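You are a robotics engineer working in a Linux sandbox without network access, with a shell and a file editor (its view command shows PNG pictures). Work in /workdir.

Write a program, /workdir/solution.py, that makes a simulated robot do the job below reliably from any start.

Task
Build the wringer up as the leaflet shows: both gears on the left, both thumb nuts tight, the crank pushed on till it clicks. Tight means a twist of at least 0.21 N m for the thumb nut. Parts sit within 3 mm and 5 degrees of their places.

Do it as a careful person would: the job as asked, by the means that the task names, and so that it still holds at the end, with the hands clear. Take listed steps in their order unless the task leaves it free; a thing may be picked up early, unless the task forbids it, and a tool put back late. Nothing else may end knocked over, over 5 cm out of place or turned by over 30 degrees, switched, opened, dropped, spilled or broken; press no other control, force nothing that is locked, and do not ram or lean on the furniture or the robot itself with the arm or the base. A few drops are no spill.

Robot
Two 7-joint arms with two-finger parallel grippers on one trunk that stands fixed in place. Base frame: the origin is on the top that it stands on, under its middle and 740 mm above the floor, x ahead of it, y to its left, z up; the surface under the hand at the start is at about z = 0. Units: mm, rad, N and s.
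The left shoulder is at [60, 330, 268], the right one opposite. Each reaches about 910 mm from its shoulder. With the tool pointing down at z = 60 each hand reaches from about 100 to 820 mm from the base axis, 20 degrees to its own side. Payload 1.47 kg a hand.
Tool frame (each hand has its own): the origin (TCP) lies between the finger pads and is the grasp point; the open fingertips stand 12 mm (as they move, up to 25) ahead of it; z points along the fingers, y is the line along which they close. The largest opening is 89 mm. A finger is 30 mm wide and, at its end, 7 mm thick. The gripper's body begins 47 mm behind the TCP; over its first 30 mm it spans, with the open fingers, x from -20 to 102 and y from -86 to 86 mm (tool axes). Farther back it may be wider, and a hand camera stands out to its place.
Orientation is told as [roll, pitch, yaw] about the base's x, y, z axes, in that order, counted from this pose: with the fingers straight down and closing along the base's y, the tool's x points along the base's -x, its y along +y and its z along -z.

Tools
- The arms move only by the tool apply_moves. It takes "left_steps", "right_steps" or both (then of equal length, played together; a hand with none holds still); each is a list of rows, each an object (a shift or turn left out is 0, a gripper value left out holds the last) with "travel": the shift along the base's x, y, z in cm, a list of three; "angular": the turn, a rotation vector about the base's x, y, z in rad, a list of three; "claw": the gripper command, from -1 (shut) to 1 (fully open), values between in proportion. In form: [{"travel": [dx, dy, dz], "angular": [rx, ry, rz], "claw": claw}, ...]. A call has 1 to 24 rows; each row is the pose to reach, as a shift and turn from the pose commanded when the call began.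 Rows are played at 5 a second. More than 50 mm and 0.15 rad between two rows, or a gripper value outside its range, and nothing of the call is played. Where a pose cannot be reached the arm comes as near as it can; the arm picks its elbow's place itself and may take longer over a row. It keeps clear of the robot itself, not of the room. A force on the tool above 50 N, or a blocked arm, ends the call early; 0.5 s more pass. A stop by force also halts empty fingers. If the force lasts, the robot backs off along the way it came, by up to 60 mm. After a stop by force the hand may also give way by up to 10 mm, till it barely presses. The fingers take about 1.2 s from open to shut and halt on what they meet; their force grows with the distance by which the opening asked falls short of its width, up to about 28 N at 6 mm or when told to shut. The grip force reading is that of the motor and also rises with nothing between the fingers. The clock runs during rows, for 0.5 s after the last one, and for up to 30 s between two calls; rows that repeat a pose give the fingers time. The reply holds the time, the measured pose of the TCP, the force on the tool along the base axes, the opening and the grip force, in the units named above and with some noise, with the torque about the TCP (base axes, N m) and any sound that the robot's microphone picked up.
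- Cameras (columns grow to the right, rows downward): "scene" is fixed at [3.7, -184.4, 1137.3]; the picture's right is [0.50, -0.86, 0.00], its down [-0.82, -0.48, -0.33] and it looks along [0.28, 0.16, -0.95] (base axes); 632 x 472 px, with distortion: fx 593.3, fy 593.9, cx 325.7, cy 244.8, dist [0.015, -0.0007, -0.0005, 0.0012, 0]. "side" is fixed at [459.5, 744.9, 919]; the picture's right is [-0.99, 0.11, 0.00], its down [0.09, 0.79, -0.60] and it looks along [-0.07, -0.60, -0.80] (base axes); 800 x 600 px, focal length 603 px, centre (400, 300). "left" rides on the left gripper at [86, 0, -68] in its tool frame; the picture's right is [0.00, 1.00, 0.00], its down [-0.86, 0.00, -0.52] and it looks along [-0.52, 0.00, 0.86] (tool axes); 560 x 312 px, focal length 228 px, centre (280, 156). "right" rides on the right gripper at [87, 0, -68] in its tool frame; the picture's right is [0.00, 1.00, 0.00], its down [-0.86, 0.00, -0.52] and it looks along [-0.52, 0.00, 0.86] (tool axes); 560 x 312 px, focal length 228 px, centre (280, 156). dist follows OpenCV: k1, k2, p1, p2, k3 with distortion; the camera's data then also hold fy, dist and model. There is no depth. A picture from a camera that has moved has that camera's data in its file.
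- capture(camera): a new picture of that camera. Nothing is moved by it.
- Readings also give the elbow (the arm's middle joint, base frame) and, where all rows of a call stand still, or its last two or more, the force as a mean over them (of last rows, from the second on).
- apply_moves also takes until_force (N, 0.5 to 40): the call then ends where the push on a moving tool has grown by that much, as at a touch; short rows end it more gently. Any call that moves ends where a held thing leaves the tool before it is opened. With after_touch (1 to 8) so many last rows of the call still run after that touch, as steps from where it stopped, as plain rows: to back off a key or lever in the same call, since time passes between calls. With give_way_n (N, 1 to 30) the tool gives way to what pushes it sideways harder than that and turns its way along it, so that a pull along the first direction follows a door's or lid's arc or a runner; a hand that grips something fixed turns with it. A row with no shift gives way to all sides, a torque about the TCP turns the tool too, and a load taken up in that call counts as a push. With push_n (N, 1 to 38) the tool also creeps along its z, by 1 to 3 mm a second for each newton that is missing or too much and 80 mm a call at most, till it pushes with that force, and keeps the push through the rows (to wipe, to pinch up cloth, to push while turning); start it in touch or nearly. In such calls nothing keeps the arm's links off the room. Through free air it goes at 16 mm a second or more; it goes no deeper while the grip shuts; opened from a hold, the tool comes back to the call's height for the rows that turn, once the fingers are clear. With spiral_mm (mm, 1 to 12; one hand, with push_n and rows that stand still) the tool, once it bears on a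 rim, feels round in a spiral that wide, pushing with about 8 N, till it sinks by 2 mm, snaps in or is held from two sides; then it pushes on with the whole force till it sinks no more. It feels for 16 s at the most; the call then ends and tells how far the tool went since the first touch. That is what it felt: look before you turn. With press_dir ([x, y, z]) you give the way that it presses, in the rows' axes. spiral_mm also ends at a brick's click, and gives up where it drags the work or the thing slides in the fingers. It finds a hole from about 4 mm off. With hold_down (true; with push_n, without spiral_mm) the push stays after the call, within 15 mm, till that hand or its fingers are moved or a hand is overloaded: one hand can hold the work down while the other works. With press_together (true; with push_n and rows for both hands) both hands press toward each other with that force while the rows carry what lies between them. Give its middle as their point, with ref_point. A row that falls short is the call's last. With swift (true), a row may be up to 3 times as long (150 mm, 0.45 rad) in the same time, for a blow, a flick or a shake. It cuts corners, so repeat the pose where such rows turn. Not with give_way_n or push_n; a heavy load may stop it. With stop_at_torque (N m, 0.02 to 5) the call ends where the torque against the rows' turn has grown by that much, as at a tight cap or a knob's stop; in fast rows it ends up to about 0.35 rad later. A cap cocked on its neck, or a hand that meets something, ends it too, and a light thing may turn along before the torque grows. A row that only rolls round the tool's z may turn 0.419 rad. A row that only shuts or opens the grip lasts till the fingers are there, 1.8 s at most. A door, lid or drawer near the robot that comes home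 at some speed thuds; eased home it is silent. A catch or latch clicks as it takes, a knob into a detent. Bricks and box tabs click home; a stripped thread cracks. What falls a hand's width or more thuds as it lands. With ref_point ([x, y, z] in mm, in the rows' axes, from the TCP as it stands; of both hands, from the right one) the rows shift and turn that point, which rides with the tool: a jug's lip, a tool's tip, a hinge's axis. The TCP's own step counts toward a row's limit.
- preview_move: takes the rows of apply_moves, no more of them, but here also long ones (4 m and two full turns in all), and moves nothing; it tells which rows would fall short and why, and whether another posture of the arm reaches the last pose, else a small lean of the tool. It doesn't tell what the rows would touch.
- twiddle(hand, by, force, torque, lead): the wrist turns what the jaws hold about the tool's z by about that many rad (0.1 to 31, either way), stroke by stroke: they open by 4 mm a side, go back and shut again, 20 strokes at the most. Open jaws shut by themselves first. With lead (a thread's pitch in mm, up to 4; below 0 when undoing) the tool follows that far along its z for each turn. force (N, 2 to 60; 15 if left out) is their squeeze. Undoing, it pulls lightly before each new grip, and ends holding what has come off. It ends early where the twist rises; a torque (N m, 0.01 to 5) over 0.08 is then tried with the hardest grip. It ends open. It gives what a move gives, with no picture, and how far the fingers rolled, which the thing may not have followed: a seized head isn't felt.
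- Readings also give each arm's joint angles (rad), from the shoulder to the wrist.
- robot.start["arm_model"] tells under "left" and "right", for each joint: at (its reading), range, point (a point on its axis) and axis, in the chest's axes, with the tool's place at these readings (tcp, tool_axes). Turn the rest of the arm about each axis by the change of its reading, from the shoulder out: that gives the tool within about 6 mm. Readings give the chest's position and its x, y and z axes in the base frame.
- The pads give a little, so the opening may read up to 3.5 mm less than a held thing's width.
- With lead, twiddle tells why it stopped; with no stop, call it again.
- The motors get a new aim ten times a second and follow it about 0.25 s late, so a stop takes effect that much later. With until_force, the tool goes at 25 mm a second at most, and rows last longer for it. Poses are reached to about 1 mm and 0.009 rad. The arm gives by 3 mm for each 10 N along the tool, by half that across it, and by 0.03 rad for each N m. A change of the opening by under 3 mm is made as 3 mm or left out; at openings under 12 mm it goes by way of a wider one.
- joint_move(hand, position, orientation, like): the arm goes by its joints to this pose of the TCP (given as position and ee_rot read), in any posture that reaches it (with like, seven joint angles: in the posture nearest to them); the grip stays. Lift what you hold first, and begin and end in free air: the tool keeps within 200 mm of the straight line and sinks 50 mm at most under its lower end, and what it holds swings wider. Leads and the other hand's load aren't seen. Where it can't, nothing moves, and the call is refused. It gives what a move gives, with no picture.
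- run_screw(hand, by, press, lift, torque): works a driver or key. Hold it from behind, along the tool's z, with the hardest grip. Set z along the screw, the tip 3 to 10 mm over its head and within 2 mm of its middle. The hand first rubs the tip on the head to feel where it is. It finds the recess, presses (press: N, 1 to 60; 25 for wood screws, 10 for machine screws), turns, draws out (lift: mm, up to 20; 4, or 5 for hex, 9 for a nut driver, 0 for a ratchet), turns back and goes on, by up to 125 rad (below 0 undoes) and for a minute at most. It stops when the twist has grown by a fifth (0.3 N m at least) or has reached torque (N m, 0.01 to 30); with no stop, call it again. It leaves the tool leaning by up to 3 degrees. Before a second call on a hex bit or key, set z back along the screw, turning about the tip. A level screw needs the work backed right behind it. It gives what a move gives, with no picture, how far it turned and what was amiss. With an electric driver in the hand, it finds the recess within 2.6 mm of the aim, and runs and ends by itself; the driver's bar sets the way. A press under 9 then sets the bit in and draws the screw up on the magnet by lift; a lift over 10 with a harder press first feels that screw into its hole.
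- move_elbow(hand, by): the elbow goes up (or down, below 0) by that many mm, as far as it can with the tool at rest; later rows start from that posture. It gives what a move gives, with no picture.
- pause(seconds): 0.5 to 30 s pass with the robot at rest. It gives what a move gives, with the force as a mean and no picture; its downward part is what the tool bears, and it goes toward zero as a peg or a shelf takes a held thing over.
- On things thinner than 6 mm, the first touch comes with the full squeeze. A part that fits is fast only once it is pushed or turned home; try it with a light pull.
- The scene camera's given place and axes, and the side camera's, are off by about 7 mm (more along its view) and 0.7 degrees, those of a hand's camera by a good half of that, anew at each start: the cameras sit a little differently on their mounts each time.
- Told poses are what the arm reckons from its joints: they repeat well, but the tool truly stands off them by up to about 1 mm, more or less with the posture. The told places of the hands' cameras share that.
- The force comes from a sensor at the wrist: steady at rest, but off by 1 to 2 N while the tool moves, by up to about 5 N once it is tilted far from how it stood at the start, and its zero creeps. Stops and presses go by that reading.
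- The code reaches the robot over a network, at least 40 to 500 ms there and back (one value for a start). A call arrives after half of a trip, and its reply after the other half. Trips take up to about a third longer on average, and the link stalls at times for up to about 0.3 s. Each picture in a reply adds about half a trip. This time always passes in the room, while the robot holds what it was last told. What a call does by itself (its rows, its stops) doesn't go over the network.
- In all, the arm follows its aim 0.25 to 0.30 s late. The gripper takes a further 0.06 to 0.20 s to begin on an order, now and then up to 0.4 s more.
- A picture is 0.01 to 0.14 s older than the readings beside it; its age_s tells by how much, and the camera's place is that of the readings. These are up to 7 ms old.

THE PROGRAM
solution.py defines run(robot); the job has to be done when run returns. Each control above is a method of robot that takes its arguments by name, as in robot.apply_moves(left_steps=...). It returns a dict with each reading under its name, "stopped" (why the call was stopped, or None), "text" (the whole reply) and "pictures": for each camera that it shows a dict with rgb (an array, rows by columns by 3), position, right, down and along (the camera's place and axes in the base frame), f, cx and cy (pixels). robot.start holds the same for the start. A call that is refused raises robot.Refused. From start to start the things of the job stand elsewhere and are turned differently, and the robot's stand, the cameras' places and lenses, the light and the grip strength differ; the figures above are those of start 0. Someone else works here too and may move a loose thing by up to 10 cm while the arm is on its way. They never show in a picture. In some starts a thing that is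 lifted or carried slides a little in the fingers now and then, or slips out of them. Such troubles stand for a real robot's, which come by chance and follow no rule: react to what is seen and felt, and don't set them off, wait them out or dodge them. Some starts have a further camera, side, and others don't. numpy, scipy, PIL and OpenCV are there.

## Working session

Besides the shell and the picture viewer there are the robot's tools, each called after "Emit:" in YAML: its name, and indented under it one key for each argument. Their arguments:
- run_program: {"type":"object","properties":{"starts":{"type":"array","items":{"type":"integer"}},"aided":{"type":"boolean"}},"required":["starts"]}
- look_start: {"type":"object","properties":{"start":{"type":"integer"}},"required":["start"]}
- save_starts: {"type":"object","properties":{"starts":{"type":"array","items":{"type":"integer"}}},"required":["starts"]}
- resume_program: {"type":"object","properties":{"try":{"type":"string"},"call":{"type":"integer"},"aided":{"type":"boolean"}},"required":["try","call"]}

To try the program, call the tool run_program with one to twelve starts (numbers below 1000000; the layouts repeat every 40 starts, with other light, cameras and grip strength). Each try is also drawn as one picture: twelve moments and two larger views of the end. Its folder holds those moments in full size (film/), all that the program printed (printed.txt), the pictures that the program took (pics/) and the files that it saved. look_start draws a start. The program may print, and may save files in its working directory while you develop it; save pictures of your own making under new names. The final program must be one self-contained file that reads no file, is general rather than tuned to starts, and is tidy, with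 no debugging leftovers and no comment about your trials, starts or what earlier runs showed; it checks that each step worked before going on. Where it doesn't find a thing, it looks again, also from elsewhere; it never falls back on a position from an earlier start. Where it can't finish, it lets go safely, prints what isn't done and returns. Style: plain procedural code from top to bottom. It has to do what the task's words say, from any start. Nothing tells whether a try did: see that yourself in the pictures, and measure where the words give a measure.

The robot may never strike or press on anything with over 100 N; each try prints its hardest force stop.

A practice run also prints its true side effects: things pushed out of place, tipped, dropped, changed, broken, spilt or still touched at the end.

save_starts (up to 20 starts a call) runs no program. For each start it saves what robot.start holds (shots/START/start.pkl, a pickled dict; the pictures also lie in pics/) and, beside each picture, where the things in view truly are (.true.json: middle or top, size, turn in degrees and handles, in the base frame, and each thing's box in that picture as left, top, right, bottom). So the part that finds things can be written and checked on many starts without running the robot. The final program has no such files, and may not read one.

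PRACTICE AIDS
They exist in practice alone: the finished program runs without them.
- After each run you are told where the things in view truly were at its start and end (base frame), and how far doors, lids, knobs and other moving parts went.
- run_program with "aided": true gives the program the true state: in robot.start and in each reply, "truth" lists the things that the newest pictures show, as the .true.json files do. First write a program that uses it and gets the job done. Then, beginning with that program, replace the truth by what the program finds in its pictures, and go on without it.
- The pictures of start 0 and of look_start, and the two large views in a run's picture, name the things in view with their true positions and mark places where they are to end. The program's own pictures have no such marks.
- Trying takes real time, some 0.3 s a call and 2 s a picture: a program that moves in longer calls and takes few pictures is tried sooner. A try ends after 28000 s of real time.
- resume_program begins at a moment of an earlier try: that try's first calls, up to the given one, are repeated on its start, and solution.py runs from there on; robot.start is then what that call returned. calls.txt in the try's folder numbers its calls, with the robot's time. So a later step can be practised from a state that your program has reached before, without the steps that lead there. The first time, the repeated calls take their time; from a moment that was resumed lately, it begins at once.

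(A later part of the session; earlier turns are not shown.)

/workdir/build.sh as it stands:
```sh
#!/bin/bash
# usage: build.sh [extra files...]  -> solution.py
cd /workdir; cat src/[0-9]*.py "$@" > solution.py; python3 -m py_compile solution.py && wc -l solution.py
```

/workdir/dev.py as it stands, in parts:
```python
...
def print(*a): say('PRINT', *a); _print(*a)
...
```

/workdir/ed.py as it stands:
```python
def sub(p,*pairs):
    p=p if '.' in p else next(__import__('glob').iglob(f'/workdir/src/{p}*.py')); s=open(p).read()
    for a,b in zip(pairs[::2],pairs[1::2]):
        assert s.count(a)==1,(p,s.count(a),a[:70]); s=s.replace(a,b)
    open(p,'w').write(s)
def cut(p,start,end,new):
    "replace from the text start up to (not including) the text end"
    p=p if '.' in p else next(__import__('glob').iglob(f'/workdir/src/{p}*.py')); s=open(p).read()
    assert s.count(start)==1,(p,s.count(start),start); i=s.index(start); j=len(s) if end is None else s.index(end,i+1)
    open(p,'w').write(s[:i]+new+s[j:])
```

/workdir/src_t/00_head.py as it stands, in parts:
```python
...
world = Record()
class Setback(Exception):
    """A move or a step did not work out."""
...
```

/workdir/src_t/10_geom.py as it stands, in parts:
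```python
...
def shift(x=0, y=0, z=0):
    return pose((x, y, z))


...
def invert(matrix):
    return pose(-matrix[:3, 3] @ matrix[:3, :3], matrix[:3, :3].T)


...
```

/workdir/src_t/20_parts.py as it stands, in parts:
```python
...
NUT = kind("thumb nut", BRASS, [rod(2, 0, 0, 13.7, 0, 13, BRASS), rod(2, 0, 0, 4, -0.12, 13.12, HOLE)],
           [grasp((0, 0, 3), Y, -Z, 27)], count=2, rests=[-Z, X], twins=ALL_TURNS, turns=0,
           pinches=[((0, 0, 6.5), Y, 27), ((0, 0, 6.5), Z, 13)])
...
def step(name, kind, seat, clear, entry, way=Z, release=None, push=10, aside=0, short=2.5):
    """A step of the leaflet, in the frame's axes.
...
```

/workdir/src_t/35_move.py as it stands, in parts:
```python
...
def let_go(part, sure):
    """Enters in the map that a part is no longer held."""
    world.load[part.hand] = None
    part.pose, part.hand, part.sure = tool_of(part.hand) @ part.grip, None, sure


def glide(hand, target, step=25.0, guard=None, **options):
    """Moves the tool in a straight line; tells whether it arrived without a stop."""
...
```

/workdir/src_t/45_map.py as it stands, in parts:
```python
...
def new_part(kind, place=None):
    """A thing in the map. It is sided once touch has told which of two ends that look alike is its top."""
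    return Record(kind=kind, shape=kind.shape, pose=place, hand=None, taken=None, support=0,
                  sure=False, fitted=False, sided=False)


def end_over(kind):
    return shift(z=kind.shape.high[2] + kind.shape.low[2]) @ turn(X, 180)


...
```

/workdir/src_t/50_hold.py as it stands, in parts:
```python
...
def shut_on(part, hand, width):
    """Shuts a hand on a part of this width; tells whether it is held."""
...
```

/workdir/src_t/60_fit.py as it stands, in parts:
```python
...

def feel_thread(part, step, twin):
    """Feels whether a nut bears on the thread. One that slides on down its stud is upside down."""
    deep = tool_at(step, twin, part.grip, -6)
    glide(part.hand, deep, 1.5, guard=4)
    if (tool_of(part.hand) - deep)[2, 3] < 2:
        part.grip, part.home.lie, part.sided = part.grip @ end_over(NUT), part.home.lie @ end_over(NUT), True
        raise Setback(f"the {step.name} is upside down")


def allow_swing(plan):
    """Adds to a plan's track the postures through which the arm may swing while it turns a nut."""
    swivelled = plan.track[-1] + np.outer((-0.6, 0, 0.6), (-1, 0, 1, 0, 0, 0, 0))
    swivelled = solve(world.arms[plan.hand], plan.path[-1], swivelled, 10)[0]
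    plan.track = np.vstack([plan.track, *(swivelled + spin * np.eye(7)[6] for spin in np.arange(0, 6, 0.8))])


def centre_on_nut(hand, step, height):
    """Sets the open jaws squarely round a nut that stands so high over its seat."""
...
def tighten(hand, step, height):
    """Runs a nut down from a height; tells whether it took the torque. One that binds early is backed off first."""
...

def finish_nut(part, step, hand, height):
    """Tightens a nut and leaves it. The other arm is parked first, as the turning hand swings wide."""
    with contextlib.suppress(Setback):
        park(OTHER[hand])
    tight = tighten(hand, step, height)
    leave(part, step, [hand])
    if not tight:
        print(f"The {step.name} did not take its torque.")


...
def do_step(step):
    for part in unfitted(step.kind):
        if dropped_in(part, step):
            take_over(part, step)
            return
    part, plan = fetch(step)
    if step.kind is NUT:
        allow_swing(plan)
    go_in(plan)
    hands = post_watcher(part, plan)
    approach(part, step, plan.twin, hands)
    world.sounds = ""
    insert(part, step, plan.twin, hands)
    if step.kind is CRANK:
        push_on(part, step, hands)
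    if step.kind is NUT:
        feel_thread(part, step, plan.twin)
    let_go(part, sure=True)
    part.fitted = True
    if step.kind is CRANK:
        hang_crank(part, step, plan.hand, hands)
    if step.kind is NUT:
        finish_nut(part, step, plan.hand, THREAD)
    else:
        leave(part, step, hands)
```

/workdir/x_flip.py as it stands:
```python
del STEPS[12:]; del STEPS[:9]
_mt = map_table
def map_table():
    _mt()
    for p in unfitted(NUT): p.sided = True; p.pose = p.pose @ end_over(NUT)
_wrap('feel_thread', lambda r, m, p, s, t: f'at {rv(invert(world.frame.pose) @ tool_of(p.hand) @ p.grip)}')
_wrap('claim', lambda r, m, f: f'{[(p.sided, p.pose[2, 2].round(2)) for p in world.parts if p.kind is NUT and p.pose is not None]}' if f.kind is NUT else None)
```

```bash
cd /workdir; for s in 253 248; do echo "#### $s"; awk '/===== left thumb nut/{f=1} f' runs/046_start$s/log.txt | grep -v "examine\|identify\|route none\|plan_relay" | cut -c1-260; done
```

```text
#### 253
[185 370] ===== left thumb nut
[200 417] pick_up thumb nut left sup 0.93 moved [0.1 1.2 0. ] width 27.3 cost 1.5 lean 35 cpu 1.3
[212 433]    apply_moves left [419.7, 9.5, 26.7] [0.2, 0.0, 0.4] 27.3 | stopped in row 7 (left hand): the force on the tool changed by as much as was asked; the commanded pose now lies on the row's line, as far along as the tool got
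[227 461] claim [(np.True_, np.float64(0.0)), (True, np.float64(-1.0))] cpu 0.0
[227 461] put_down thumb nut at [420.   10.   25.6] cpu 4.4
[241 485] pick_up thumb nut left sup 0.96 moved [-0.2  0.4  0. ] width 27.9 cost 0.8 lean 27 cpu 0.6
[246 497]    apply_moves left [404.5, -30.4, 25.0] [0.0, 1.0, 0.4] 27.9 | stopped in row 6 (left hand): the force on the tool changed by as much as was asked; the commanded pose now lies on the row's line, as far along as the tool got
[260 519] claim [(np.True_, np.float64(1.0)), (True, np.float64(-1.0))] cpu 0.0
[260 519] put_down thumb nut at [406.5 -28.2  24.1] cpu 3.1
[275 544] pick_up thumb nut left sup 0.91 moved [0.1 0.5 0. ] width 27.9 cost 0.1 lean 0 cpu 0.7
[282 561] post_watcher ['right', 'left'] cam [100.  20. 250.] cpu 6.3
[285 562] measure_grip 2 sup 0.91 change [ 0.8 -0.9 -0.5 -0.1  0.2 -0. ] at [ 19.8 111.2 212.9  -0.4   0.2 150.1]  cpu 0.3
[290 566] measure_grip 2 sup 0.88 change [ 0.  -0.5 -0.5  0.   0.  -0. ] at [ 20.2 110.4 187.7  -0.1  -0.4 150.1]  cpu 0.3
[292 567]    apply_moves left [309.7, 209.4, 209.9] [-0.3, 1.0, -0.4] 27.9 | stopped in row 3 (left hand): the force on the tool changed by as much as was asked; the commanded pose now lies on the row's line, as far along as the tool got
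[292 568] insert at [ 19.8 110.5 180.5  -0.1   0.1 149.6] F [-0.3, 1.0, -0.4] cpu 0.3
[293 568]    apply_moves left [309.4, 209.6, 208.6] [-0.2, 1.4, -0.1] 27.9 | stopped in row 4 (left hand): the force on the tool changed by as much as was asked; the commanded pose now lies on the row's line, as far along as the tool got
[293 570] feel_thread at [ 19.5 110.8 179.2   0.    0.  150.2] cpu 0.0
[296 575] centre_on_nut 9.0 moved [ 0.   0.1 -0.3] cpu 0.0
[297 575]    twiddle left [309.5, 209.3, 208.1] [-0.4, 0.8, 1.2] 0.0 | fingers rolled: 0.0 / strokes: 0 / stopped: the jaws are shut, and hold nothing
[299 580] centre_on_nut 9.0 moved [ 0.   0.3 -0.7] cpu 0.0
[300 580]    twiddle left [309.6, 209.6, 208.5] [-0.4, 0.6, 0.6] 0.0 | fingers rolled: 0.0 / strokes: 0 / stopped: the jaws are shut, and hold nothing
[300 583] tighten False cpu 0.0
[305 588] inspect [0.5 1.  0.1 2.9 1.5 0. ] sup 0.92  cpu 0.3
[305 588] PRINT The left thumb nut did not take its torque.
[305 588] do_step ok cpu 40.4
[305 588] ===== right thumb nut
[317 618] pick_up thumb nut right sup 0.92 moved [1.  0.1 0. ] width 27.9 cost 2.7 lean 62 cpu 0.4
[326 630]    apply_moves right [399.7, -35.4, 29.4] [-0.7, -0.2, 0.1] 27.9 | stopped in row 7 (right hand): the force on the tool changed by as much as was asked; the commanded pose now lies on the row's line, as far along as the tool got
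[339 653] claim [(np.True_, np.float64(1.0)), (np.True_, np.float64(0.0))] cpu 0.0
[339 653] put_down thumb nut at [399.6 -35.   28.8] cpu 4.3
[351 672] pick_up thumb nut left sup 0.92 moved [-2.1  0.   0. ] width 27.9 cost 2.0 lean 27 cpu 0.4
[351 672] REFUSED joint_move left it found no way there; nothing moved
[351 672]    from [0.99, 0.36, 0.12, 1.92, -0.55, 1.1, -0.9] to [1.36, 0.73, 0.0, 1.59, -0.85, 1.62, 2.48] other [1.3, -0.16, -1.89, 1.49, -0.01, 1.9, 0.71] [ 341.1  -93.5  109.1 -126.2  -52.3  -77.3]
[351 672]    preview every row is in reach
[357 683]    apply_moves left [372.1, -63.7, 24.7] [0.0, 0.8, 0.4] 27.9 | stopped in row 6 (left hand): the force on the tool changed by as much as was asked; the commanded pose now lies on the row's line, as far along as the tool got
[369 702] claim [(np.True_, np.float64(1.0)), (np.True_, np.float64(1.0))] cpu 0.0
[369 702] put_down thumb nut at [371.5 -63.2  24.1] cpu 4.8
[381 720] pick_up thumb nut left sup 0.86 moved [0.9 0.1 0. ] width 27.9 cost 0.1 lean 0 cpu 0.4
[385 740] post_watcher ['right', 'left'] cam [ 25. -61. 271.] cpu 12.0
[388 741] measure_grip 2 sup 0.87 change [ 0.2 -0.1 -0.6 -0.1  0.3 -0.1] at [  19.9 -109.9  213.5   -0.5    0.   119.7]  cpu 0.5
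[393 745] measure_grip 2 sup 0.90 change [ 0.1 -0.5 -0.5 -0.   0.   0. ] at [  20.1 -109.4  187.4   -0.     0.3  120.3]  cpu 0.6
[395 746]    apply_moves left [309.9, -10.5, 210.8] [-0.8, 1.2, 0.8] 27.9 | stopped in row 3 (left hand): the force on the tool changed by as much as was asked; the commanded pose now lies on the row's line, as far along as the tool got
[395 748] insert at [  20.  -110.2  181.4    0.4   -0.2  120.3] F [-0.8, 1.2, 0.8] cpu 0.6
[396 748]    apply_moves left [310.0, -10.6, 210.8] [-0.9, 1.0, 0.5] 27.9 | stopped in row 4 (left hand): the force on the tool changed by as much as was asked; the commanded pose now lies on the row's line, as far along as the tool got
[396 749] feel_thread at [  20.2 -110.4  181.4    0.2   -0.   119.8] cpu 0.0
[399 756] centre_on_nut 9.0 moved [-0.7 -0.2 -3.1] cpu 0.0
[400 756]    twiddle left [309.2, -10.4, 208.1] [-0.5, 0.6, 0.4] 0.0 | fingers rolled: 0.0 / strokes: 0 / stopped: the jaws are shut, and hold nothing
[402 762] centre_on_nut 9.0 moved [0.4 0.3 0.8] cpu 0.0
[403 762]    twiddle left [310.0, -9.3, 208.5] [-0.6, 1.0, 0.8] 0.0 | fingers rolled: 0.0 / strokes: 0 / stopped: the jaws are shut, and hold nothing
[403 764] tighten False cpu 0.0
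[408 770] inspect [ 0.6  0.4 -0.2 -3.3 -0.3  0. ] sup 0.94  cpu 0.3
[408 770] PRINT The right thumb nut did not take its torque.
[408 770] do_step ok cpu 35.2
[410 774] END real 922 cpu 169
#### 248
[173 359] ===== left thumb nut
[185 385] pick_up thumb nut right sup 0.74 moved [0.2 0.1 0. ] width 28.0 cost 1.8 lean 62 cpu 0.5
[190 394]    apply_moves right [329.9, -610.9, 29.2] [0.0, 0.3, 0.1] 28.0 | stopped in row 6 (right hand): the force on the tool changed by as much as was asked; the commanded pose now lies on the row's line, as far along as the tool got
[200 412] claim [(np.True_, np.float64(0.0)), (True, np.float64(-1.0))] cpu 0.0
[200 412] put_down thumb nut at [ 329.3 -610.2   28.8] cpu 4.4
[212 431] pick_up thumb nut right sup 0.96 moved [0.2 0.1 0. ] width 28.0 cost 0.8 lean 27 cpu 0.4
[217 440]    apply_moves right [336.2, -589.2, 24.7] [0.3, -0.6, -0.6] 28.0 | stopped in row 6 (right hand): the force on the tool changed by as much as was asked; the commanded pose now lies on the row's line, as far along as the tool got
[227 457] claim [(np.True_, np.float64(1.0)), (True, np.float64(-1.0))] cpu 0.0
[227 457] put_down thumb nut at [ 336.5 -588.7   24.1] cpu 1.5
[239 473] pick_up thumb nut right sup 0.93 moved [0.2 0.1 0. ] width 28.0 cost 0.1 lean 0 cpu 0.3
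[251 502] post_watcher ['left', 'right'] cam [112. 535. 271.] cpu 8.0
[254 503] measure_grip 2 sup 0.85 change [ 0.1  0.6 -0.2 -0.   0.4  0. ] at [  20.2  109.1  213.6    0.4    0.2 -149.8]  cpu 0.4
[259 508] measure_grip 2 sup 0.91 change [-0.1 -0.3 -0.1 -0.   0.1 -0. ] at [  19.9  110.4  188.    -0.    -0.1 -150.3]  cpu 0.4
[261 509]    apply_moves right [360.3, -139.4, 209.7] [-0.9, -0.8, -1.2] 28.0 | stopped in row 3 (right hand): the force on the tool changed by as much as was asked; the commanded pose now lies on the row's line, as far along as the tool got
[261 510] insert at [  19.8  110.3  181.3   -0.1   -0.2 -149.8] F [-0.9, -0.8, -1.2] cpu 0.4
[262 510]    apply_moves right [360.5, -139.1, 210.5] [-0.3, 0.2, -0.5] 28.0 | stopped in row 3 (right hand): the force on the tool changed by as much as was asked; the commanded pose now lies on the row's line, as far along as the tool got
[262 511] feel_thread at [  20.   110.6  182.1   -0.1   -0.2 -149.8] cpu 0.0
[265 518] centre_on_nut 9.0 moved [ 0.1 -0.1 -3.1] cpu 0.0
[266 518]    twiddle right [360.9, -140.0, 208.2] [0.3, 0.5, -0.2] 0.0 | fingers rolled: 0.0 / strokes: 0 / stopped: the jaws are shut, and hold nothing
[268 524] centre_on_nut 9.0 moved [-0.6  1.  -0.6] cpu 0.0
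[269 524]    twiddle right [360.5, -139.9, 209.0] [0.2, 0.6, -0.2] 0.0 | fingers rolled: 0.0 / strokes: 0 / stopped: the jaws are shut, and hold nothing
[269 527] tighten False cpu 0.0
[274 532] inspect [ 0.4 -0.5  0.2 -2.2  2.  -0. ] sup 0.89  cpu 0.3
[274 532] PRINT The left thumb nut did not take its torque.
[274 532] do_step ok cpu 23.9
[274 532] ===== right thumb nut
[287 558] pick_up thumb nut right sup 0.72 moved [-0.   0.2  0. ] width 27.6 cost 1.9 lean 62 cpu 0.4
[296 574]    apply_moves right [259.5, -540.6, 29.1] [0.4, 0.3, -0.3] 27.6 | stopped in row 6 (right hand): the force on the tool changed by as much as was asked; the commanded pose now lies on the row's line, as far along as the tool got
[307 595] claim [(np.True_, np.float64(1.0)), (np.True_, np.float64(-0.0))] cpu 0.0
[307 595] put_down thumb nut at [ 259.3 -540.2   28.8] cpu 1.6
[319 613] pick_up thumb nut right sup 0.92 moved [-0.3 -0.5  0.1] width 28.0 cost 0.8 lean 27 cpu 0.5
[325 623]    apply_moves right [279.8, -559.4, 25.0] [-0.1, 0.4, 0.8] 28.0 | stopped in row 6 (right hand): the force on the tool changed by as much as was asked; the commanded pose now lies on the row's line, as far along as the tool got
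[335 641] claim [(np.True_, np.float64(1.0)), (np.True_, np.float64(1.0))] cpu 0.0
[335 641] put_down thumb nut at [ 280.  -559.4   24. ] cpu 2.0
[344 652]    apply_moves right [283.1, -544.8, 43.3] [0.1, 0.6, 2.2] 42.8 | stopped in row 2 (right hand): the force on the tool changed by as much as was asked; the commanded pose now lies on the row's line, as far along as the tool got
[344 653] PRINT right thumb nut: the thumb nut does not lie as it was seen
[346 656] ===== right thumb nut
[356 674] claim [(np.True_, np.float64(1.0)), (np.True_, np.float64(1.0))] cpu 0.0
[356 674] find_again thumb nut cpu 6.7
[368 695] pick_up thumb nut right sup 0.96 moved [0.5 0.7 0. ] width 27.2 cost 1.5 lean 0 cpu 0.4
[374 708] post_watcher ['left', 'right'] cam [-113.  375.  510.] cpu 2.6
[377 709] measure_grip 2 sup 0.91 change [ 1.2  0.7 -0.7  0.1 -0.   0. ] at [  18.2 -111.   213.5    0.1    0.1 -179.9]  cpu 0.3
[382 713] measure_grip 2 sup 0.78 change [-0.1  0.2 -0.6 -0.  -0.   0. ] at [  20.4 -110.   187.8    0.     0.1 -179.8]  cpu 0.7
[384 715]    apply_moves right [361.6, -359.6, 209.9] [0.5, 0.5, -1.2] 26.8 | stopped in row 3 (right hand): the force on the tool changed by as much as was asked; the commanded pose now lies on the row's line, as far along as the tool got
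[384 717] insert at [  20.5 -110.3  181.4   -0.2    0.1  179.8] F [0.5, 0.5, -1.2] cpu 0.7
[385 718] PRINT right thumb nut: the right thumb nut is upside down
[393 729]    apply_moves right [283.4, -542.3, 27.4] [0.6, 0.4, -0.9] 26.8 | stopped in row 7 (right hand): the force on the tool changed by as much as was asked; the commanded pose now lies on the row's line, as far along as the tool got
[405 754] claim [(np.True_, np.float64(1.0)), (np.True_, np.float64(-1.0))] cpu 0.0
[405 754] put_down thumb nut at [ 282.9 -544.3   27.9] cpu 2.4
[405 754] ===== right thumb nut
[414 777]    apply_moves right [297.2, -543.7, 32.8] [-0.1, 1.1, 1.5] 43.2 | stopped in row 2 (right hand): the force on the tool changed by as much as was asked; the commanded pose now lies on the row's line, as far along as the tool got
[414 779] PRINT right thumb nut: the thumb nut does not lie as it was seen
[416 782] ===== right thumb nut
[426 802] claim [(np.True_, np.float64(1.0)), (np.True_, np.float64(-1.0))] cpu 0.0
[426 802] find_again thumb nut cpu 8.3
[439 839] pick_up thumb nut right sup 0.70 moved [0.7 0.3 0. ] width 28.0 cost 2.2 lean 62 cpu 0.6
[448 854]    apply_moves right [259.2, -540.8, 29.0] [0.5, -0.1, -0.6] 28.0 | stopped in row 7 (right hand): the force on the tool changed by as much as was asked; the commanded pose now lies on the row's line, as far along as the tool got
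[459 875] claim [(np.True_, np.float64(1.0)), (np.True_, np.float64(-0.0))] cpu 0.0
[459 875] put_down thumb nut at [ 259.3 -540.2   28.8] cpu 2.4
[468 888]    apply_moves right [292.6, -542.4, 35.9] [-0.5, 0.8, 0.8] 42.8 | stopped in row 2 (right hand): the force on the tool changed by as much as was asked; the commanded pose now lies on the row's line, as far along as the tool got
[468 889] PRINT right thumb nut: the thumb nut does not lie as it was seen
[470 892] ===== right thumb nut
[480 910] claim [(np.True_, np.float64(1.0)), (np.True_, np.float64(0.0))] cpu 0.0
[480 910] find_again thumb nut cpu 5.7
[489 924]    apply_moves right [291.8, -541.2, 34.6] [-0.3, 1.2, 1.1] 43.2 | stopped in row 2 (right hand): the force on the tool changed by as much as was asked; the commanded pose now lies on the row's line, as far along as the tool got
[493 931] pick_up thumb nut right sup 0.88 moved [ 1.  -0.2  0. ] width 28.0 cost 1.1 lean 42 cpu 0.5
[502 944]    apply_moves right [259.9, -540.2, 27.7] [0.6, -0.1, -0.6] 28.0 | stopped in row 6 (right hand): the force on the tool changed by as much as was asked; the commanded pose now lies on the row's line, as far along as the tool got
[513 964] claim [(np.True_, np.float64(1.0)), (np.True_, np.float64(1.0))] cpu 0.0
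[513 964] put_down thumb nut at [ 261.2 -540.2   26.7] cpu 2.6
[525 983] pick_up thumb nut right sup 0.90 moved [-0.3 -0.4  0. ] width 26.8 cost 1.6 lean 0 cpu 0.6
[531 998] post_watcher ['left', 'right'] cam [-111.  377.  510.] cpu 4.3
[534 999] measure_grip 2 sup 0.87 change [ 0.3  0.5 -0.4  0.1  0.1  0. ] at [  19.7 -110.9  214.3   -0.2    0.1  179.9]  cpu 0.5
[539 1004] measure_grip 2 sup 0.82 change [-0.1  0.2 -0.2 -0.   0.  -0. ] at [  20.4 -109.8  187.7   -0.2    0.   179.9]  cpu 0.4
[541 1005]    apply_moves right [360.6, -359.8, 209.1] [0.0, 0.5, -0.7] 26.8 | stopped in row 3 (right hand): the force on the tool changed by as much as was asked; the commanded pose now lies on the row's line, as far along as the tool got
[541 1006] insert at [  20.3 -110.3  180.8   -0.5    0.   179.9] F [0.0, 0.5, -0.7] cpu 0.4
[542 1006]    apply_moves right [360.0, -359.5, 205.7] [0.1, 0.9, 0.1] 26.8 | stopped in row 6 (right hand): the force on the tool changed by as much as was asked; the commanded pose now lies on the row's line, as far along as the tool got
[542 1008] feel_thread at [  19.5 -109.9  177.4   -0.3    0.3 -179.8] cpu 0.0
[546 1016] centre_on_nut 9.0 moved [ 0.2 -0.4  1.1] cpu 0.0
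[547 1016]    twiddle right [359.5, -359.7, 203.6] [0.6, 0.7, -0.6] 40.8 | fingers rolled: 19.722 / strokes: 7
[548 1082] centre_on_nut 5.1 moved [0.  0.1 0. ] cpu 0.0
[549 1082]    twiddle right [359.4, -359.2, 200.8] [0.5, 0.8, -0.3] 41.2 | fingers rolled: 15.708 / strokes: 6
[550 1144] centre_on_nut 2.0 moved [0. 0. 0.] cpu 0.0
[551 1144]    twiddle right [359.3, -359.8, 200.2] [0.4, 0.5, -0.3] 41.2 | fingers rolled: 2.705 / strokes: 3 / stopped: the twist at the wrist rose to the torque asked for
[551 1171] tighten True cpu 0.1
[556 1176] inspect [-1.3 -0.8  1.5 -0.1 -1.1  0. ] sup 0.73  cpu 0.2
[556 1176] do_step ok cpu 17.3
[558 1181] END real 1244 cpu 191
```

```bash
cd /workdir && for s in 240 243 250 257; do echo "#### $s"; awk '/===== left thumb nut/{f=1} f' runs/046_start$s/log.txt | grep "PRINT\|feel\|insert\|tighten\|apply_moves.*force on\|post_w\|claim" | cut -c1-200; done
```

```text
#### 240
[198 474]    apply_moves right [224.4, -219.8, 29.4] [0.6, -0.1, 0.5] 27.1 | stopped in row 6 (right hand): the force on the tool changed by as much as was asked; the commanded pose now lies on the ro
[212 509] claim [(np.True_, np.float64(-0.0)), (True, np.float64(-1.0))] cpu 0.0
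[231 555]    apply_moves left [174.9, 55.8, 24.8] [-0.5, -0.1, 1.8] 28.1 | stopped in row 6 (left hand): the force on the tool changed by as much as was asked; the commanded pose now lies on the row's
[245 584] claim [(np.True_, np.float64(1.0)), (True, np.float64(-1.0))] cpu 0.0
[264 632] post_watcher ['left', 'right'] cam [393. 293. 250.] cpu 14.8
[274 643] insert at [  19.8  109.8  177.1    0.2   -0.2 -120.1] F [0.2, 0.0, 0.0] cpu 1.0
[275 644] PRINT left thumb nut: the left thumb nut is upside down
[284 657]    apply_moves right [173.0, 76.3, 28.0] [0.1, 0.5, 0.4] 28.1 | stopped in row 7 (right hand): the force on the tool changed by as much as was asked; the commanded pose now lies on the row's
[294 678] claim [(np.True_, np.float64(-1.0)), (True, np.float64(-1.0))] cpu 0.0
[313 731]    apply_moves right [175.6, 51.2, 27.6] [-0.2, 0.1, 1.2] 27.7 | stopped in row 7 (right hand): the force on the tool changed by as much as was asked; the commanded pose now lies on the row'
[324 754] claim [(np.True_, np.float64(0.0)), (True, np.float64(-1.0))] cpu 0.0
[342 799]    apply_moves right [209.3, 59.1, 24.2] [-0.1, 0.3, 1.0] 28.4 | stopped in row 6 (right hand): the force on the tool changed by as much as was asked; the commanded pose now lies on the row'
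[356 831] claim [(np.True_, np.float64(1.0)), (True, np.float64(-1.0))] cpu 0.0
[379 891] post_watcher ['left', 'right'] cam [356. 329. 250.] cpu 14.0
[389 902] insert at [  20.   109.4  178.3   -0.1   -0.5 -120. ] F [-0.5, -0.9, 1.5] cpu 0.9
[390 902]    apply_moves right [359.6, 160.3, 206.7] [0.2, 0.2, 1.1] 27.1 | stopped in row 3 (right hand): the force on the tool changed by as much as was asked; the commanded pose now lies on the row
[390 904] feel_thread at [  20.   109.4  178.3   -0.    -0.5 -120. ] cpu 0.0
[398 1089] tighten True cpu 0.1
[423 1149]    apply_moves left [304.6, -171.6, 26.5] [0.3, 0.0, 1.5] 27.7 | stopped in row 7 (left hand): the force on the tool changed by as much as was asked; the commanded pose now lies on the row'
[437 1177] claim [(np.True_, np.float64(1.0)), (np.False_, np.float64(1.0))] cpu 0.0
[455 1223] post_watcher ['right', 'left'] cam [ 54. -36. 270.] cpu 9.9
[465 1233]    apply_moves left [361.5, -61.7, 209.6] [0.5, -0.3, 0.0] 28.1 | stopped in row 3 (left hand): the force on the tool changed by as much as was asked; the commanded pose now lies on the row
[465 1235] insert at [  20.7 -109.9  180.9    0.2    0.2  120. ] F [0.5, -0.3, 0.0] cpu 0.4
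[466 1237] PRINT right thumb nut: the right thumb nut is upside down
[475 1253]    apply_moves left [306.7, -169.4, 28.1] [0.4, 0.1, 1.0] 28.1 | stopped in row 6 (left hand): the force on the tool changed by as much as was asked; the commanded pose now lies on the row'
[486 1275] claim [(np.True_, np.float64(1.0)), (np.True_, np.float64(-1.0))] cpu 0.0
[502 1313]    apply_moves left [304.2, -170.7, 28.1] [0.8, -0.2, 1.5] 26.7 | stopped in row 6 (left hand): the force on the tool changed by as much as was asked; the commanded pose now lies on the row
[512 1332] claim [(np.True_, np.float64(1.0)), (np.True_, np.float64(-0.0))] cpu 0.0
[530 1370]    apply_moves left [175.5, 55.1, 24.7] [0.3, 0.0, 1.1] 28.1 | stopped in row 6 (left hand): the force on the tool changed by as much as was asked; the commanded pose now lies on the row's 
[543 1398] claim [(np.True_, np.float64(1.0)), (np.True_, np.float64(1.0))] cpu 0.0
[563 1443] post_watcher ['left', 'right'] cam [391.  75. 250.] cpu 8.8
[573 1452]    apply_moves right [359.9, -59.6, 206.7] [-0.2, 0.1, 1.2] 27.7 | stopped in row 3 (right hand): the force on the tool changed by as much as was asked; the commanded pose now lies on the r
[573 1454] insert at [  19.9 -110.3  178.1    0.2   -0.2 -149.8] F [-0.2, 0.1, 1.2] cpu 0.6
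[574 1454]    apply_moves right [360.0, -59.6, 206.7] [0.1, 0.7, 1.1] 27.7 | stopped in row 3 (right hand): the force on the tool changed by as much as was asked; the commanded pose now lies on the ro
[574 1456] feel_thread at [  19.9 -110.3  178.1   -0.2   -0.1 -150. ] cpu 0.0
[582 1629] tighten True cpu 0.1
#### 243
[186 405] PRINT left thumb nut: the thumb nut does not lie as it was seen
[206 451] claim [(np.True_, np.float64(-1.0)), (True, np.float64(-1.0))] cpu 0.0
[223 495]    apply_moves right [195.8, -474.1, 30.2] [0.5, -0.1, 0.3] 27.3 | stopped in row 6 (right hand): the force on the tool changed by as much as was asked; the commanded pose now lies on the ro
[236 523] claim [(np.True_, np.float64(-0.01)), (True, np.float64(-1.0))] cpu 0.0
[254 556]    apply_moves right [196.0, -472.4, 24.5] [0.9, 0.1, 0.2] 28.5 | stopped in row 7 (right hand): the force on the tool changed by as much as was asked; the commanded pose now lies on the row
[268 588] claim [(np.True_, np.float64(1.0)), (True, np.float64(-1.0))] cpu 0.0
[283 624]    apply_moves right [212.4, -463.5, 31.0] [0.3, -0.1, 0.5] 27.7 | stopped in row 7 (right hand): the force on the tool changed by as much as was asked; the commanded pose now lies on the ro
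[297 655] claim [(np.True_, np.float64(1.0)), (True, np.float64(-1.0))] cpu 0.0
[297 655] PRINT left thumb nut: no way was found to bring the left thumb nut to its place
[316 694] claim [(np.True_, np.float64(1.0)), (True, np.float64(-1.0))] cpu 0.0
[326 724] claim [(np.True_, np.float64(1.0)), (np.True_, np.float64(-1.0))] cpu 0.0
[372 843] post_watcher ['left', 'right'] cam [266. 626. 249.] cpu 15.5
[382 852]    apply_moves right [311.3, 11.9, 206.6] [0.7, 0.2, 0.8] 27.7 | stopped in row 3 (right hand): the force on the tool changed by as much as was asked; the commanded pose now lies on the row'
[382 854] insert at [  20.4  109.5  177.9   -0.2   -0.2 -119.7] F [0.7, 0.2, 0.8] cpu 0.5
[383 854]    apply_moves right [311.3, 11.9, 206.6] [0.7, 0.3, 0.8] 27.7 | stopped in row 2 (right hand): the force on the tool changed by as much as was asked; the commanded pose now lies on the row'
[383 855] feel_thread at [  20.4  109.5  177.9   -0.2   -0.2 -119.7] cpu 0.0
[391 1016] tighten True cpu 0.1
[412 1064]    apply_moves right [195.3, -474.1, 29.2] [0.7, 0.5, 1.1] 27.7 | stopped in row 7 (right hand): the force on the tool changed by as much as was asked; the commanded pose now lies on the ro
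[426 1095] claim [(np.True_, np.float64(1.0)), (np.True_, np.float64(-0.01))] cpu 0.0
[444 1127]    apply_moves right [293.4, -297.7, 24.5] [0.4, -0.1, 2.1] 28.1 | stopped in row 6 (right hand): the force on the tool changed by as much as was asked; the commanded pose now lies on the r
[456 1154] claim [(np.True_, np.float64(1.0)), (np.True_, np.float64(1.0))] cpu 0.0
[473 1194] post_watcher ['right', 'left'] cam [ 32. -68. 269.] cpu 10.4
[483 1204] insert at [  20.4 -109.2  178.2    0.3    0.2   59.9] F [0.1, 0.5, 1.2] cpu 0.4
[484 1204]    apply_moves left [309.9, -210.4, 206.2] [0.1, 0.0, 1.0] 28.1 | stopped in row 3 (left hand): the force on the tool changed by as much as was asked; the commanded pose now lies on the row
[484 1206] feel_thread at [  20.5 -109.2  178.2    0.3    0.2   59.9] cpu 0.0
[492 1389] tighten True cpu 0.1
#### 250
[193 386] PRINT left thumb nut: the right hand does not reach down with the thumb nut
[205 405]    apply_moves right [249.6, -277.3, 26.7] [0.0, 0.2, 1.4] 26.3 | stopped in row 7 (right hand): the force on the tool changed by as much as was asked; the commanded pose now lies on the row
[216 428] claim [(np.True_, np.float64(-1.0)), (True, np.float64(-1.0))] cpu 0.0
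[236 468] PRINT left thumb nut: no clear way for the right arm
[239 473]    apply_moves right [249.7, -277.7, 27.4] [0.4, 0.1, 1.7] 26.3 | stopped in row 6 (right hand): the force on the tool changed by as much as was asked; the commanded pose now lies on the row
[250 498] claim [(np.True_, np.float64(-1.0)), (True, np.float64(-1.0))] cpu 0.0
[271 536] PRINT left thumb nut: no clear way for the right arm
[274 541]    apply_moves right [250.2, -277.8, 26.8] [0.4, 0.0, 1.8] 26.3 | stopped in row 6 (right hand): the force on the tool changed by as much as was asked; the commanded pose now lies on the row
[285 564] claim [(np.True_, np.float64(-1.0)), (True, np.float64(-1.0))] cpu 0.0
[304 610]    apply_moves right [245.1, -249.6, 29.3] [-1.2, 1.0, 3.5] 26.3 | stopped in row 6 (right hand): the force on the tool changed by as much as was asked; the commanded pose now lies on the ro
[316 634] claim [(np.True_, np.float64(0.0)), (True, np.float64(-1.0))] cpu 0.0
[334 668]    apply_moves right [255.8, -245.8, 29.3] [0.3, 0.4, 0.9] 28.0 | stopped in row 7 (right hand): the force on the tool changed by as much as was asked; the commanded pose now lies on the row
[347 694] claim [(np.True_, np.float64(1.0)), (True, np.float64(-1.0))] cpu 0.0
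[372 742] post_watcher ['right', 'left'] cam [321.  87. 250.] cpu 10.9
[382 749] insert at [ 20.2 110.2 177.3   0.4  -0.3 149.8] F [-0.5, 0.3, -0.3] cpu 0.4
[383 751] PRINT left thumb nut: the left thumb nut is upside down
[395 765]    apply_moves left [247.3, -236.1, 28.2] [-0.5, 0.7, 0.4] 27.2 | stopped in row 6 (left hand): the force on the tool changed by as much as was asked; the commanded pose now lies on the row'
[407 784] claim [(np.True_, np.float64(-1.0)), (True, np.float64(-1.0))] cpu 0.0
[426 845]    apply_moves right [224.4, -214.7, 29.7] [-0.2, 0.9, 1.4] 26.9 | stopped in row 7 (right hand): the force on the tool changed by as much as was asked; the commanded pose now lies on the ro
[438 872] claim [(np.True_, np.float64(-0.0)), (True, np.float64(-1.0))] cpu 0.0
[459 912]    apply_moves left [267.0, -327.3, 24.8] [-1.4, -0.2, 0.4] 28.0 | stopped in row 6 (left hand): the force on the tool changed by as much as was asked; the commanded pose now lies on the row
[469 930] claim [(np.True_, np.float64(1.0)), (True, np.float64(-1.0))] cpu 0.0
[494 980] post_watcher ['right', 'left'] cam [287. 195. 250.] cpu 13.7
[504 987]    apply_moves left [360.7, 59.6, 206.5] [-0.5, 0.5, 0.8] 26.9 | stopped in row 3 (left hand): the force on the tool changed by as much as was asked; the commanded pose now lies on the row's
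[504 988] insert at [ 20.1 110.2 177.9  -0.   -0.1 149.9] F [-0.5, 0.5, 0.8] cpu 0.5
[505 988]    apply_moves left [360.7, 59.6, 206.5] [-0.1, 0.4, 0.8] 26.9 | stopped in row 4 (left hand): the force on the tool changed by as much as was asked; the commanded pose now lies on the row's
[505 989] feel_thread at [ 20.1 110.2 177.9  -0.2  -0.1 149.9] cpu 0.0
[513 1158] tighten True cpu 0.1
[539 1202]    apply_moves right [399.3, -445.3, 29.3] [-0.9, 0.2, 2.1] 26.9 | stopped in row 7 (right hand): the force on the tool changed by as much as was asked; the commanded pose now lies on the r
[554 1233] claim [(np.True_, np.float64(1.0)), (np.True_, np.float64(-0.0))] cpu 0.0
[566 1251] PRINT right thumb nut: the thumb nut left the right hand
[576 1268] claim [(np.True_, np.float64(1.0)), (np.False_, np.float64(1.0))] cpu 0.0
[594 1303] post_watcher ['left', 'right'] cam [176. 505. 249.] cpu 7.1
[604 1311]    apply_moves right [361.6, -158.3, 211.0] [-0.2, 0.7, 2.0] 28.0 | stopped in row 3 (right hand): the force on the tool changed by as much as was asked; the commanded pose now lies on the 
[610 1317] insert at [  19.7 -110.4  177.     0.    -0.3 -149.9] F [0.2, 0.3, 0.9] cpu 1.1
[611 1318] PRINT right thumb nut: the right thumb nut is upside down
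[620 1329]    apply_moves right [393.2, -458.0, 28.3] [-0.4, 0.9, 1.6] 28.0 | stopped in row 6 (right hand): the force on the tool changed by as much as was asked; the commanded pose now lies on the r
[630 1348] claim [(np.True_, np.float64(1.0)), (np.True_, np.float64(-1.0))] cpu 0.0
[652 1389]    apply_moves right [364.5, -445.3, 29.3] [-0.3, 0.3, 1.8] 28.0 | stopped in row 7 (right hand): the force on the tool changed by as much as was asked; the commanded pose now lies on the r
[666 1416] claim [(np.True_, np.float64(1.0)), (np.True_, np.float64(-0.0))] cpu 0.0
[685 1448]    apply_moves right [371.0, -458.6, 24.6] [-1.3, 0.8, 2.7] 28.0 | stopped in row 6 (right hand): the force on the tool changed by as much as was asked; the commanded pose now lies on the r
[701 1480] claim [(np.True_, np.float64(1.0)), (np.True_, np.float64(1.0))] cpu 0.0
[719 1513] post_watcher ['left', 'right'] cam [184. 492. 251.] cpu 8.4
[729 1520]    apply_moves right [360.7, -159.0, 208.6] [-0.4, 0.5, 1.1] 27.7 | stopped in row 3 (right hand): the force on the tool changed by as much as was asked; the commanded pose now lies on the 
[729 1522] insert at [  20.  -110.   180.1    0.1   -0.1 -149.9] F [-0.4, 0.5, 1.1] cpu 0.8
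[730 1522]    apply_moves right [360.9, -159.3, 206.1] [0.1, 0.0, 1.9] 26.9 | stopped in row 4 (right hand): the force on the tool changed by as much as was asked; the commanded pose now lies on the r
[730 1523] feel_thread at [  20.2 -110.3  177.6    0.1   -0.1 -150. ] cpu 0.0
[738 1685] tighten True cpu 0.1
#### 257
[200 420]    apply_moves right [332.3, -222.4, 27.0] [-0.4, -0.1, 0.5] 27.6 | stopped in row 7 (right hand): the force on the tool changed by as much as was asked; the commanded pose now lies on the r
[211 440] claim [(np.True_, np.float64(0.0)), (True, np.float64(-1.0))] cpu 0.0
[228 474]    apply_moves left [365.2, -171.0, 25.0] [-0.6, -0.9, -0.9] 28.0 | stopped in row 7 (left hand): the force on the tool changed by as much as was asked; the commanded pose now lies on the ro
[240 496] claim [(np.True_, np.float64(1.0)), (True, np.float64(-1.0))] cpu 0.0
[263 540] post_watcher ['right', 'left'] cam [181. 124. 249.] cpu 7.4
[273 547] insert at [ 19.7 110.8 177.7   0.3   0.1 150. ] F [-0.1, -0.2, -0.2] cpu 0.3
[274 549] PRINT left thumb nut: the left thumb nut is upside down
[290 568]    apply_moves left [385.1, -170.9, 27.7] [-0.2, -1.0, 0.6] 27.6 | stopped in row 6 (left hand): the force on the tool changed by as much as was asked; the commanded pose now lies on the row
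[303 595] claim [(np.True_, np.float64(-1.0)), (True, np.float64(-1.0))] cpu 0.0
[322 641]    apply_moves left [364.6, -169.6, 30.3] [-0.3, -0.7, -0.3] 28.0 | stopped in row 7 (left hand): the force on the tool changed by as much as was asked; the commanded pose now lies on the ro
[335 666] claim [(np.True_, np.float64(-0.0)), (True, np.float64(-1.0))] cpu 0.0
[364 702] PRINT left thumb nut: no clear way for the right arm
[373 717]    apply_moves right [395.6, -170.7, 32.9] [-0.8, -0.8, 0.5] 28.0 | stopped in row 6 (right hand): the force on the tool changed by as much as was asked; the commanded pose now lies on the r
[387 745] claim [(np.True_, np.float64(-0.0)), (True, np.float64(-1.0))] cpu 0.0
[407 778]    apply_moves right [384.8, -189.4, 24.4] [-1.0, -1.1, 1.2] 28.0 | stopped in row 7 (right hand): the force on the tool changed by as much as was asked; the commanded pose now lies on the r
[420 806] claim [(np.True_, np.float64(1.0)), (True, np.float64(-1.0))] cpu 0.0
[441 845] post_watcher ['right', 'left'] cam [180. 125. 250.] cpu 9.7
[451 853] insert at [ 19.9 110.4 178.    0.1   0.1 149.7] F [0.1, 0.3, 0.5] cpu 0.5
[452 853]    apply_moves left [360.4, 160.0, 206.6] [0.1, -0.2, 0.6] 27.6 | stopped in row 3 (left hand): the force on the tool changed by as much as was asked; the commanded pose now lies on the row'
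[452 854] feel_thread at [ 19.9 110.5 178.    0.1   0.1 149.7] cpu 0.0
[460 1018] tighten True cpu 0.1
[482 1057]    apply_moves left [244.7, -254.5, 29.2] [-0.3, -0.8, 0.4] 28.0 | stopped in row 6 (left hand): the force on the tool changed by as much as was asked; the commanded pose now lies on the ro
[492 1075] claim [(np.True_, np.float64(1.0)), (np.True_, np.float64(-0.0))] cpu 0.0
[516 1114]    apply_moves right [244.7, -259.2, 28.6] [-1.4, -0.4, 0.6] 28.0 | stopped in row 6 (right hand): the force on the tool changed by as much as was asked; the commanded pose now lies on the 
[527 1138] claim [(np.True_, np.float64(1.0)), (np.True_, np.float64(1.0))] cpu 0.0
[546 1178] post_watcher ['right', 'left'] cam [323. -26. 249.] cpu 10.4
[556 1184]    apply_moves left [361.6, -61.3, 210.9] [-0.3, -0.2, -0.3] 27.6 | stopped in row 3 (left hand): the force on the tool changed by as much as was asked; the commanded pose now lies on the r
[562 1190] insert at [  20.  -110.3  178.    -0.3   -0.2  119.9] F [1.6, -2.5, -0.4] cpu 0.7
[563 1192] PRINT right thumb nut: the right thumb nut is upside down
[572 1202]    apply_moves left [244.9, -240.7, 29.0] [-0.1, -0.8, 0.6] 27.6 | stopped in row 7 (left hand): the force on the tool changed by as much as was asked; the commanded pose now lies on the ro
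[582 1219] claim [(np.True_, np.float64(1.0)), (np.True_, np.float64(-1.0))] cpu 0.0
[601 1266]    apply_moves right [295.2, -185.6, 29.4] [-1.5, -0.5, 0.2] 27.2 | stopped in row 7 (right hand): the force on the tool changed by as much as was asked; the commanded pose now lies on the 
[612 1288] claim [(np.True_, np.float64(1.0)), (np.True_, np.float64(0.0))] cpu 0.0
[629 1316]    apply_moves left [265.1, -170.5, 25.1] [-0.1, 0.6, 2.8] 28.0 | stopped in row 6 (left hand): the force on the tool changed by as much as was asked; the commanded pose now lies on the row
[640 1335] claim [(np.True_, np.float64(1.0)), (np.True_, np.float64(1.0))] cpu 0.0
[658 1373] post_watcher ['right', 'left'] cam [323. -98. 250.] cpu 10.0
[668 1380]    apply_moves left [360.2, -59.8, 206.7] [-0.5, -0.1, 0.7] 27.2 | stopped in row 3 (left hand): the force on the tool changed by as much as was asked; the commanded pose now lies on the ro
[668 1381] insert at [  20.  -109.5  177.9    0.    -0.2  120. ] F [-0.5, -0.1, 0.7] cpu 0.3
[669 1381]    apply_moves left [360.2, -59.8, 206.7] [-0.3, -0.3, 0.9] 27.2 | stopped in row 3 (left hand): the force on the tool changed by as much as was asked; the commanded pose now lies on the ro
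[669 1382] feel_thread at [  20.  -109.5  177.9    0.    -0.2  120. ] cpu 0.0
[677 1553] tighten True cpu 0.1
```

```bash
cd /workdir && cat > e.py <<'EOF'
from ed import *
cut('60','def feel_thread(','def allow_swing(','')
sub('60',
'''    if step.kind is NUT:
        feel_thread(part, step, plan.twin)
''','',
'''def finish_nut(part, step, hand, height):''','''def comes_off(part, step, hand):
    """Pulls lightly on a nut that is down on the bar. One that is upside down takes no thread, and comes off."""
    centre_on_nut(hand, step, 1)
    if part.home is None or part.home.hand != hand or not shut_on(part, hand, part.home.hold.width):
        return False
    part.grip, part.fitted = invert(part.home.hold.pose), False
    if not glide(hand, shift(z=16) @ world.commanded[hand], 2, guard=15):
        let_go(part, sure=True)
        part.fitted = True
        return False
    part.grip, part.home.lie, part.sided = part.grip @ end_over(NUT), part.home.lie @ end_over(NUT), True
    return True


def finish_nut(part, step, hand, height):''',
'''    tight = tighten(hand, step, height)
''','''    tight = tighten(hand, step, height)
    if not tight and comes_off(part, step, hand):
        raise Setback(f"the {step.name} is upside down")
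''')
sub('45','''hand=None, taken=None, support=0,
''','''hand=None, taken=None, home=None, support=0,
''')
EOF
PYTHONPATH=. python3 e.py && sed -i "s/_wrap('feel_thread'.*/_wrap('comes_off', lambda r, m, p, s, h: f'{r} {world.reading[h + \"_position\"]} {world.reading[h + \"_ft_force\"]}')/" x_flip.py && ./build.sh dev.py x_flip.py; awk '/===== left thumb nut/{f=1} f' runs/046_start243/log.txt | head -12 | cut -c1-220;  awk '/===== left thumb nut/{f=1} f' runs/046_start243/log.txt | grep -n "plan_relay\|plan_rescue\|pick_up\|put_down" | head -30| cut -c1-220; wc -l plan_new.txt; python3 - <<'EOF'
import re
o={l.split()[0]:l for l in open('plan_old.txt')}
for l in open('plan_new.txt'):
    k=l.split()[0]
    f=lambda s:re.sub(r':\d+s|\(g-?\d+\)| g-?\d+','',s.split(']',1)[1]).split()[:-1]
    a,b=f(o[k]),f(l)
    print(k,[(i,x,y) for i,(x,y) in enumerate(zip(a,b)) if x!=y])
EOF
```

```text
2487 solution.py
[176 375] ===== left thumb nut
[176 375] plan_relay True cpu 6.9
[178 391] POSTURE right from [0.76, -0.51, 0.03, 2.5, 0.0, 1.14, -0.79] like [0.1, -1.01, -0.17, 2.18, 0.61, 1.45, -0.73] got [0.16, -0.5, -0.29, 1.71, -2.47, -1.46, 2.31] None
[186 405] examine 0.00 [0. 0. 0.] cpu 0.0
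[186 405] PRINT left thumb nut: the thumb nut does not lie as it was seen
[188 408] ===== left thumb nut
[195 423] identify 1 views at [  80.  -451.9    0. ]: thumb nut 0.64 [  72.  -454.1    6.6] up [0. 0. 1.] cpu 0.6
[199 434] identify 2 views at [  80.  -451.9    0. ]: thumb nut 0.51 [  74.2 -449.6   13.7] up [-1.  0.  0.] cpu 2.8
[202 440] identify 1 views at [ 235.  -474.4    0. ]: thumb nut 0.89 [ 231.1 -467.     6.6] up [-0. -0.  1.] cpu 0.6
[206 451] identify 2 views at [ 235.  -474.4    0. ]: thumb nut 0.90 [ 231.1 -466.8    6.6] up [-0. -0.  1.] cpu 1.5
[206 451] claim [(np.True_, np.float64(-1.0)), (True, np.float64(-1.0))] cpu 0.0
[206 451] find_again thumb nut cpu 11.0
2:[176 375] plan_relay True cpu 6.9
13:[206 451] plan_relay True cpu 8.5
15:[219 487] pick_up thumb nut right sup 0.77 moved [-0.3 -0.1  0. ] width 27.3 cost 2.0 lean 62 cpu 0.7
20:[236 523] put_down thumb nut at [ 195.4 -474.    28.8] cpu 3.5
21:[236 523] plan_relay True cpu 1.5
23:[248 545] pick_up thumb nut right sup 0.87 moved [ 0.3 -0.6  0. ] width 28.5 cost 3.5 lean 27 cpu 0.3
28:[268 588] put_down thumb nut at [ 196.4 -473.    24. ] cpu 2.2
29:[268 588] plan_relay True cpu 10.6
31:[280 619] pick_up thumb nut right sup 0.87 moved [ 0.1 -0.7  0. ] width 27.7 cost 0.9 lean 35 cpu 0.4
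36:[297 655] put_down thumb nut at [ 212.5 -463.7   31.2] cpu 2.7
58:[361 811] pick_up thumb nut right sup 0.97 moved [ 1.  -0.9  0. ] width 28.1 cost 4.9 lean 0 cpu 0.5
76:[396 1022] plan_relay True cpu 7.7
78:[408 1053] pick_up thumb nut right sup 0.55 moved [ 0.2 -0.5  0. ] width 27.7 cost 2.3 lean 62 cpu 0.5
83:[426 1095] put_down thumb nut at [ 195.4 -474.    28.8] cpu 4.1
84:[426 1095] plan_relay True cpu 1.1
86:[438 1116] pick_up thumb nut right sup 0.97 moved [ 0.  -0.7  0.1] width 28.1 cost 3.5 lean 27 cpu 0.3
91:[456 1154] put_down thumb nut at [ 293.6 -298.    23.9] cpu 3.7
93:[468 1173] pick_up thumb nut left sup 0.87 moved [-0.5 -0.6  0. ] width 28.1 cost 1.3 lean 0 cpu 0.4
37 plan_new.txt
0 [(6, 'l0.8', 'r1.8'), (10, 'l0.5', 'l0.7')]
1 []
3 [(6, 'l3.0', 'r4.8'), (8, 'l0.7', 'l1.9')]
4 []
5 []
6 [(6, 'l2.0', 'l4.0')]
7 [(3, 'r1.0', 'r2.3'), (5, 'l0.6', 'l1.9')]
8 []
9 [(5, 'l2.0', 'Rl[0.7]20/20>l1.9')]
10 [(8, 'Rr[2.7]52/52>l0.5', 'Rr[8.1]27/27>l0.5')]
11 [(6, 'l2.8', 'l3.3')]
12 [(11, 'Rl[1.0]20/20>l0.4', 'Rl[4.1]12/12>l0.4')]
13 [(10, 'l5.5', 'Rl[1.4]35/35>l0.4'), (11, 'Rl[0.8]20/20>l0.4', 'Rl[1.2]12/12>l0.4')]
14 []
15 []
16 [(6, 'Rr[2.6]50/50>l0.6', 'Rr[3.4]27/27>l0.6')]
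17 [(5, 'l0.7', 'l1.8'), (6, 'r1.7', 'l2.1'), (8, 'l2.0', 'l2.1')]
18 []
19 []
20 [(6, 'Rl[1.6]20/20>l0.6', 'Rl[1.5]12/12>l0.6'), (8, 'l5.5', 'Rl[17.0]27/27>r0.5')]
21 [(6, 'Rr[2.6]50/50>l0.6', 'Rr[3.5]27/27>l0.8')]
22 [(7, 'l0.6', 'r0.6'), (8, 'r0.5', 'l0.6'), (11, 'l0.8', 'l5.1')]
23 []
24 [(2, 'r1.7', 'Rl[0.3]0/0>r0.5')]
25 []
26 []
27 [(5, 'l2.2', 'l3.8'), (8, 'Rl[7.8]27/27>l0.5', 'XRl[15.4]16/16>l0.5')]
29 [(1, 'l2.5', 'Rl[0.5]20/20>l0.5'), (2, 'Rl[0.5]20/20>r0.4', 'Rl[1.2]0/0>l0.6'), (5, 'l0.6', 'l4.1')]
30 [(2, 'Rr[0.8]20/20>r0.6', 'Rr[0.6]12/12>r0.6'), (6, 'Rl[1.2]27/27>r0.7', 'Rr[9.4]27/27>r0.5')]
31 []
32 []
34 [(10, 'Rl[1.1]20/20>l0.4', 'Rl[2.1]20/20>l0.4'), (11, 'Rr[2.7]52/52>l0.3', 'Rr[15.1]62/62>l0.3')]
35 []
36 []
37 []
38 [(8, 'Rr[2.6]50/50>r4.1', 'Rr[3.4]27/27>r4.1')]
39 [(11, 'Rl[0.9]20/20>l0.4', 'Rl[1.1]12/12>l0.4')]
```

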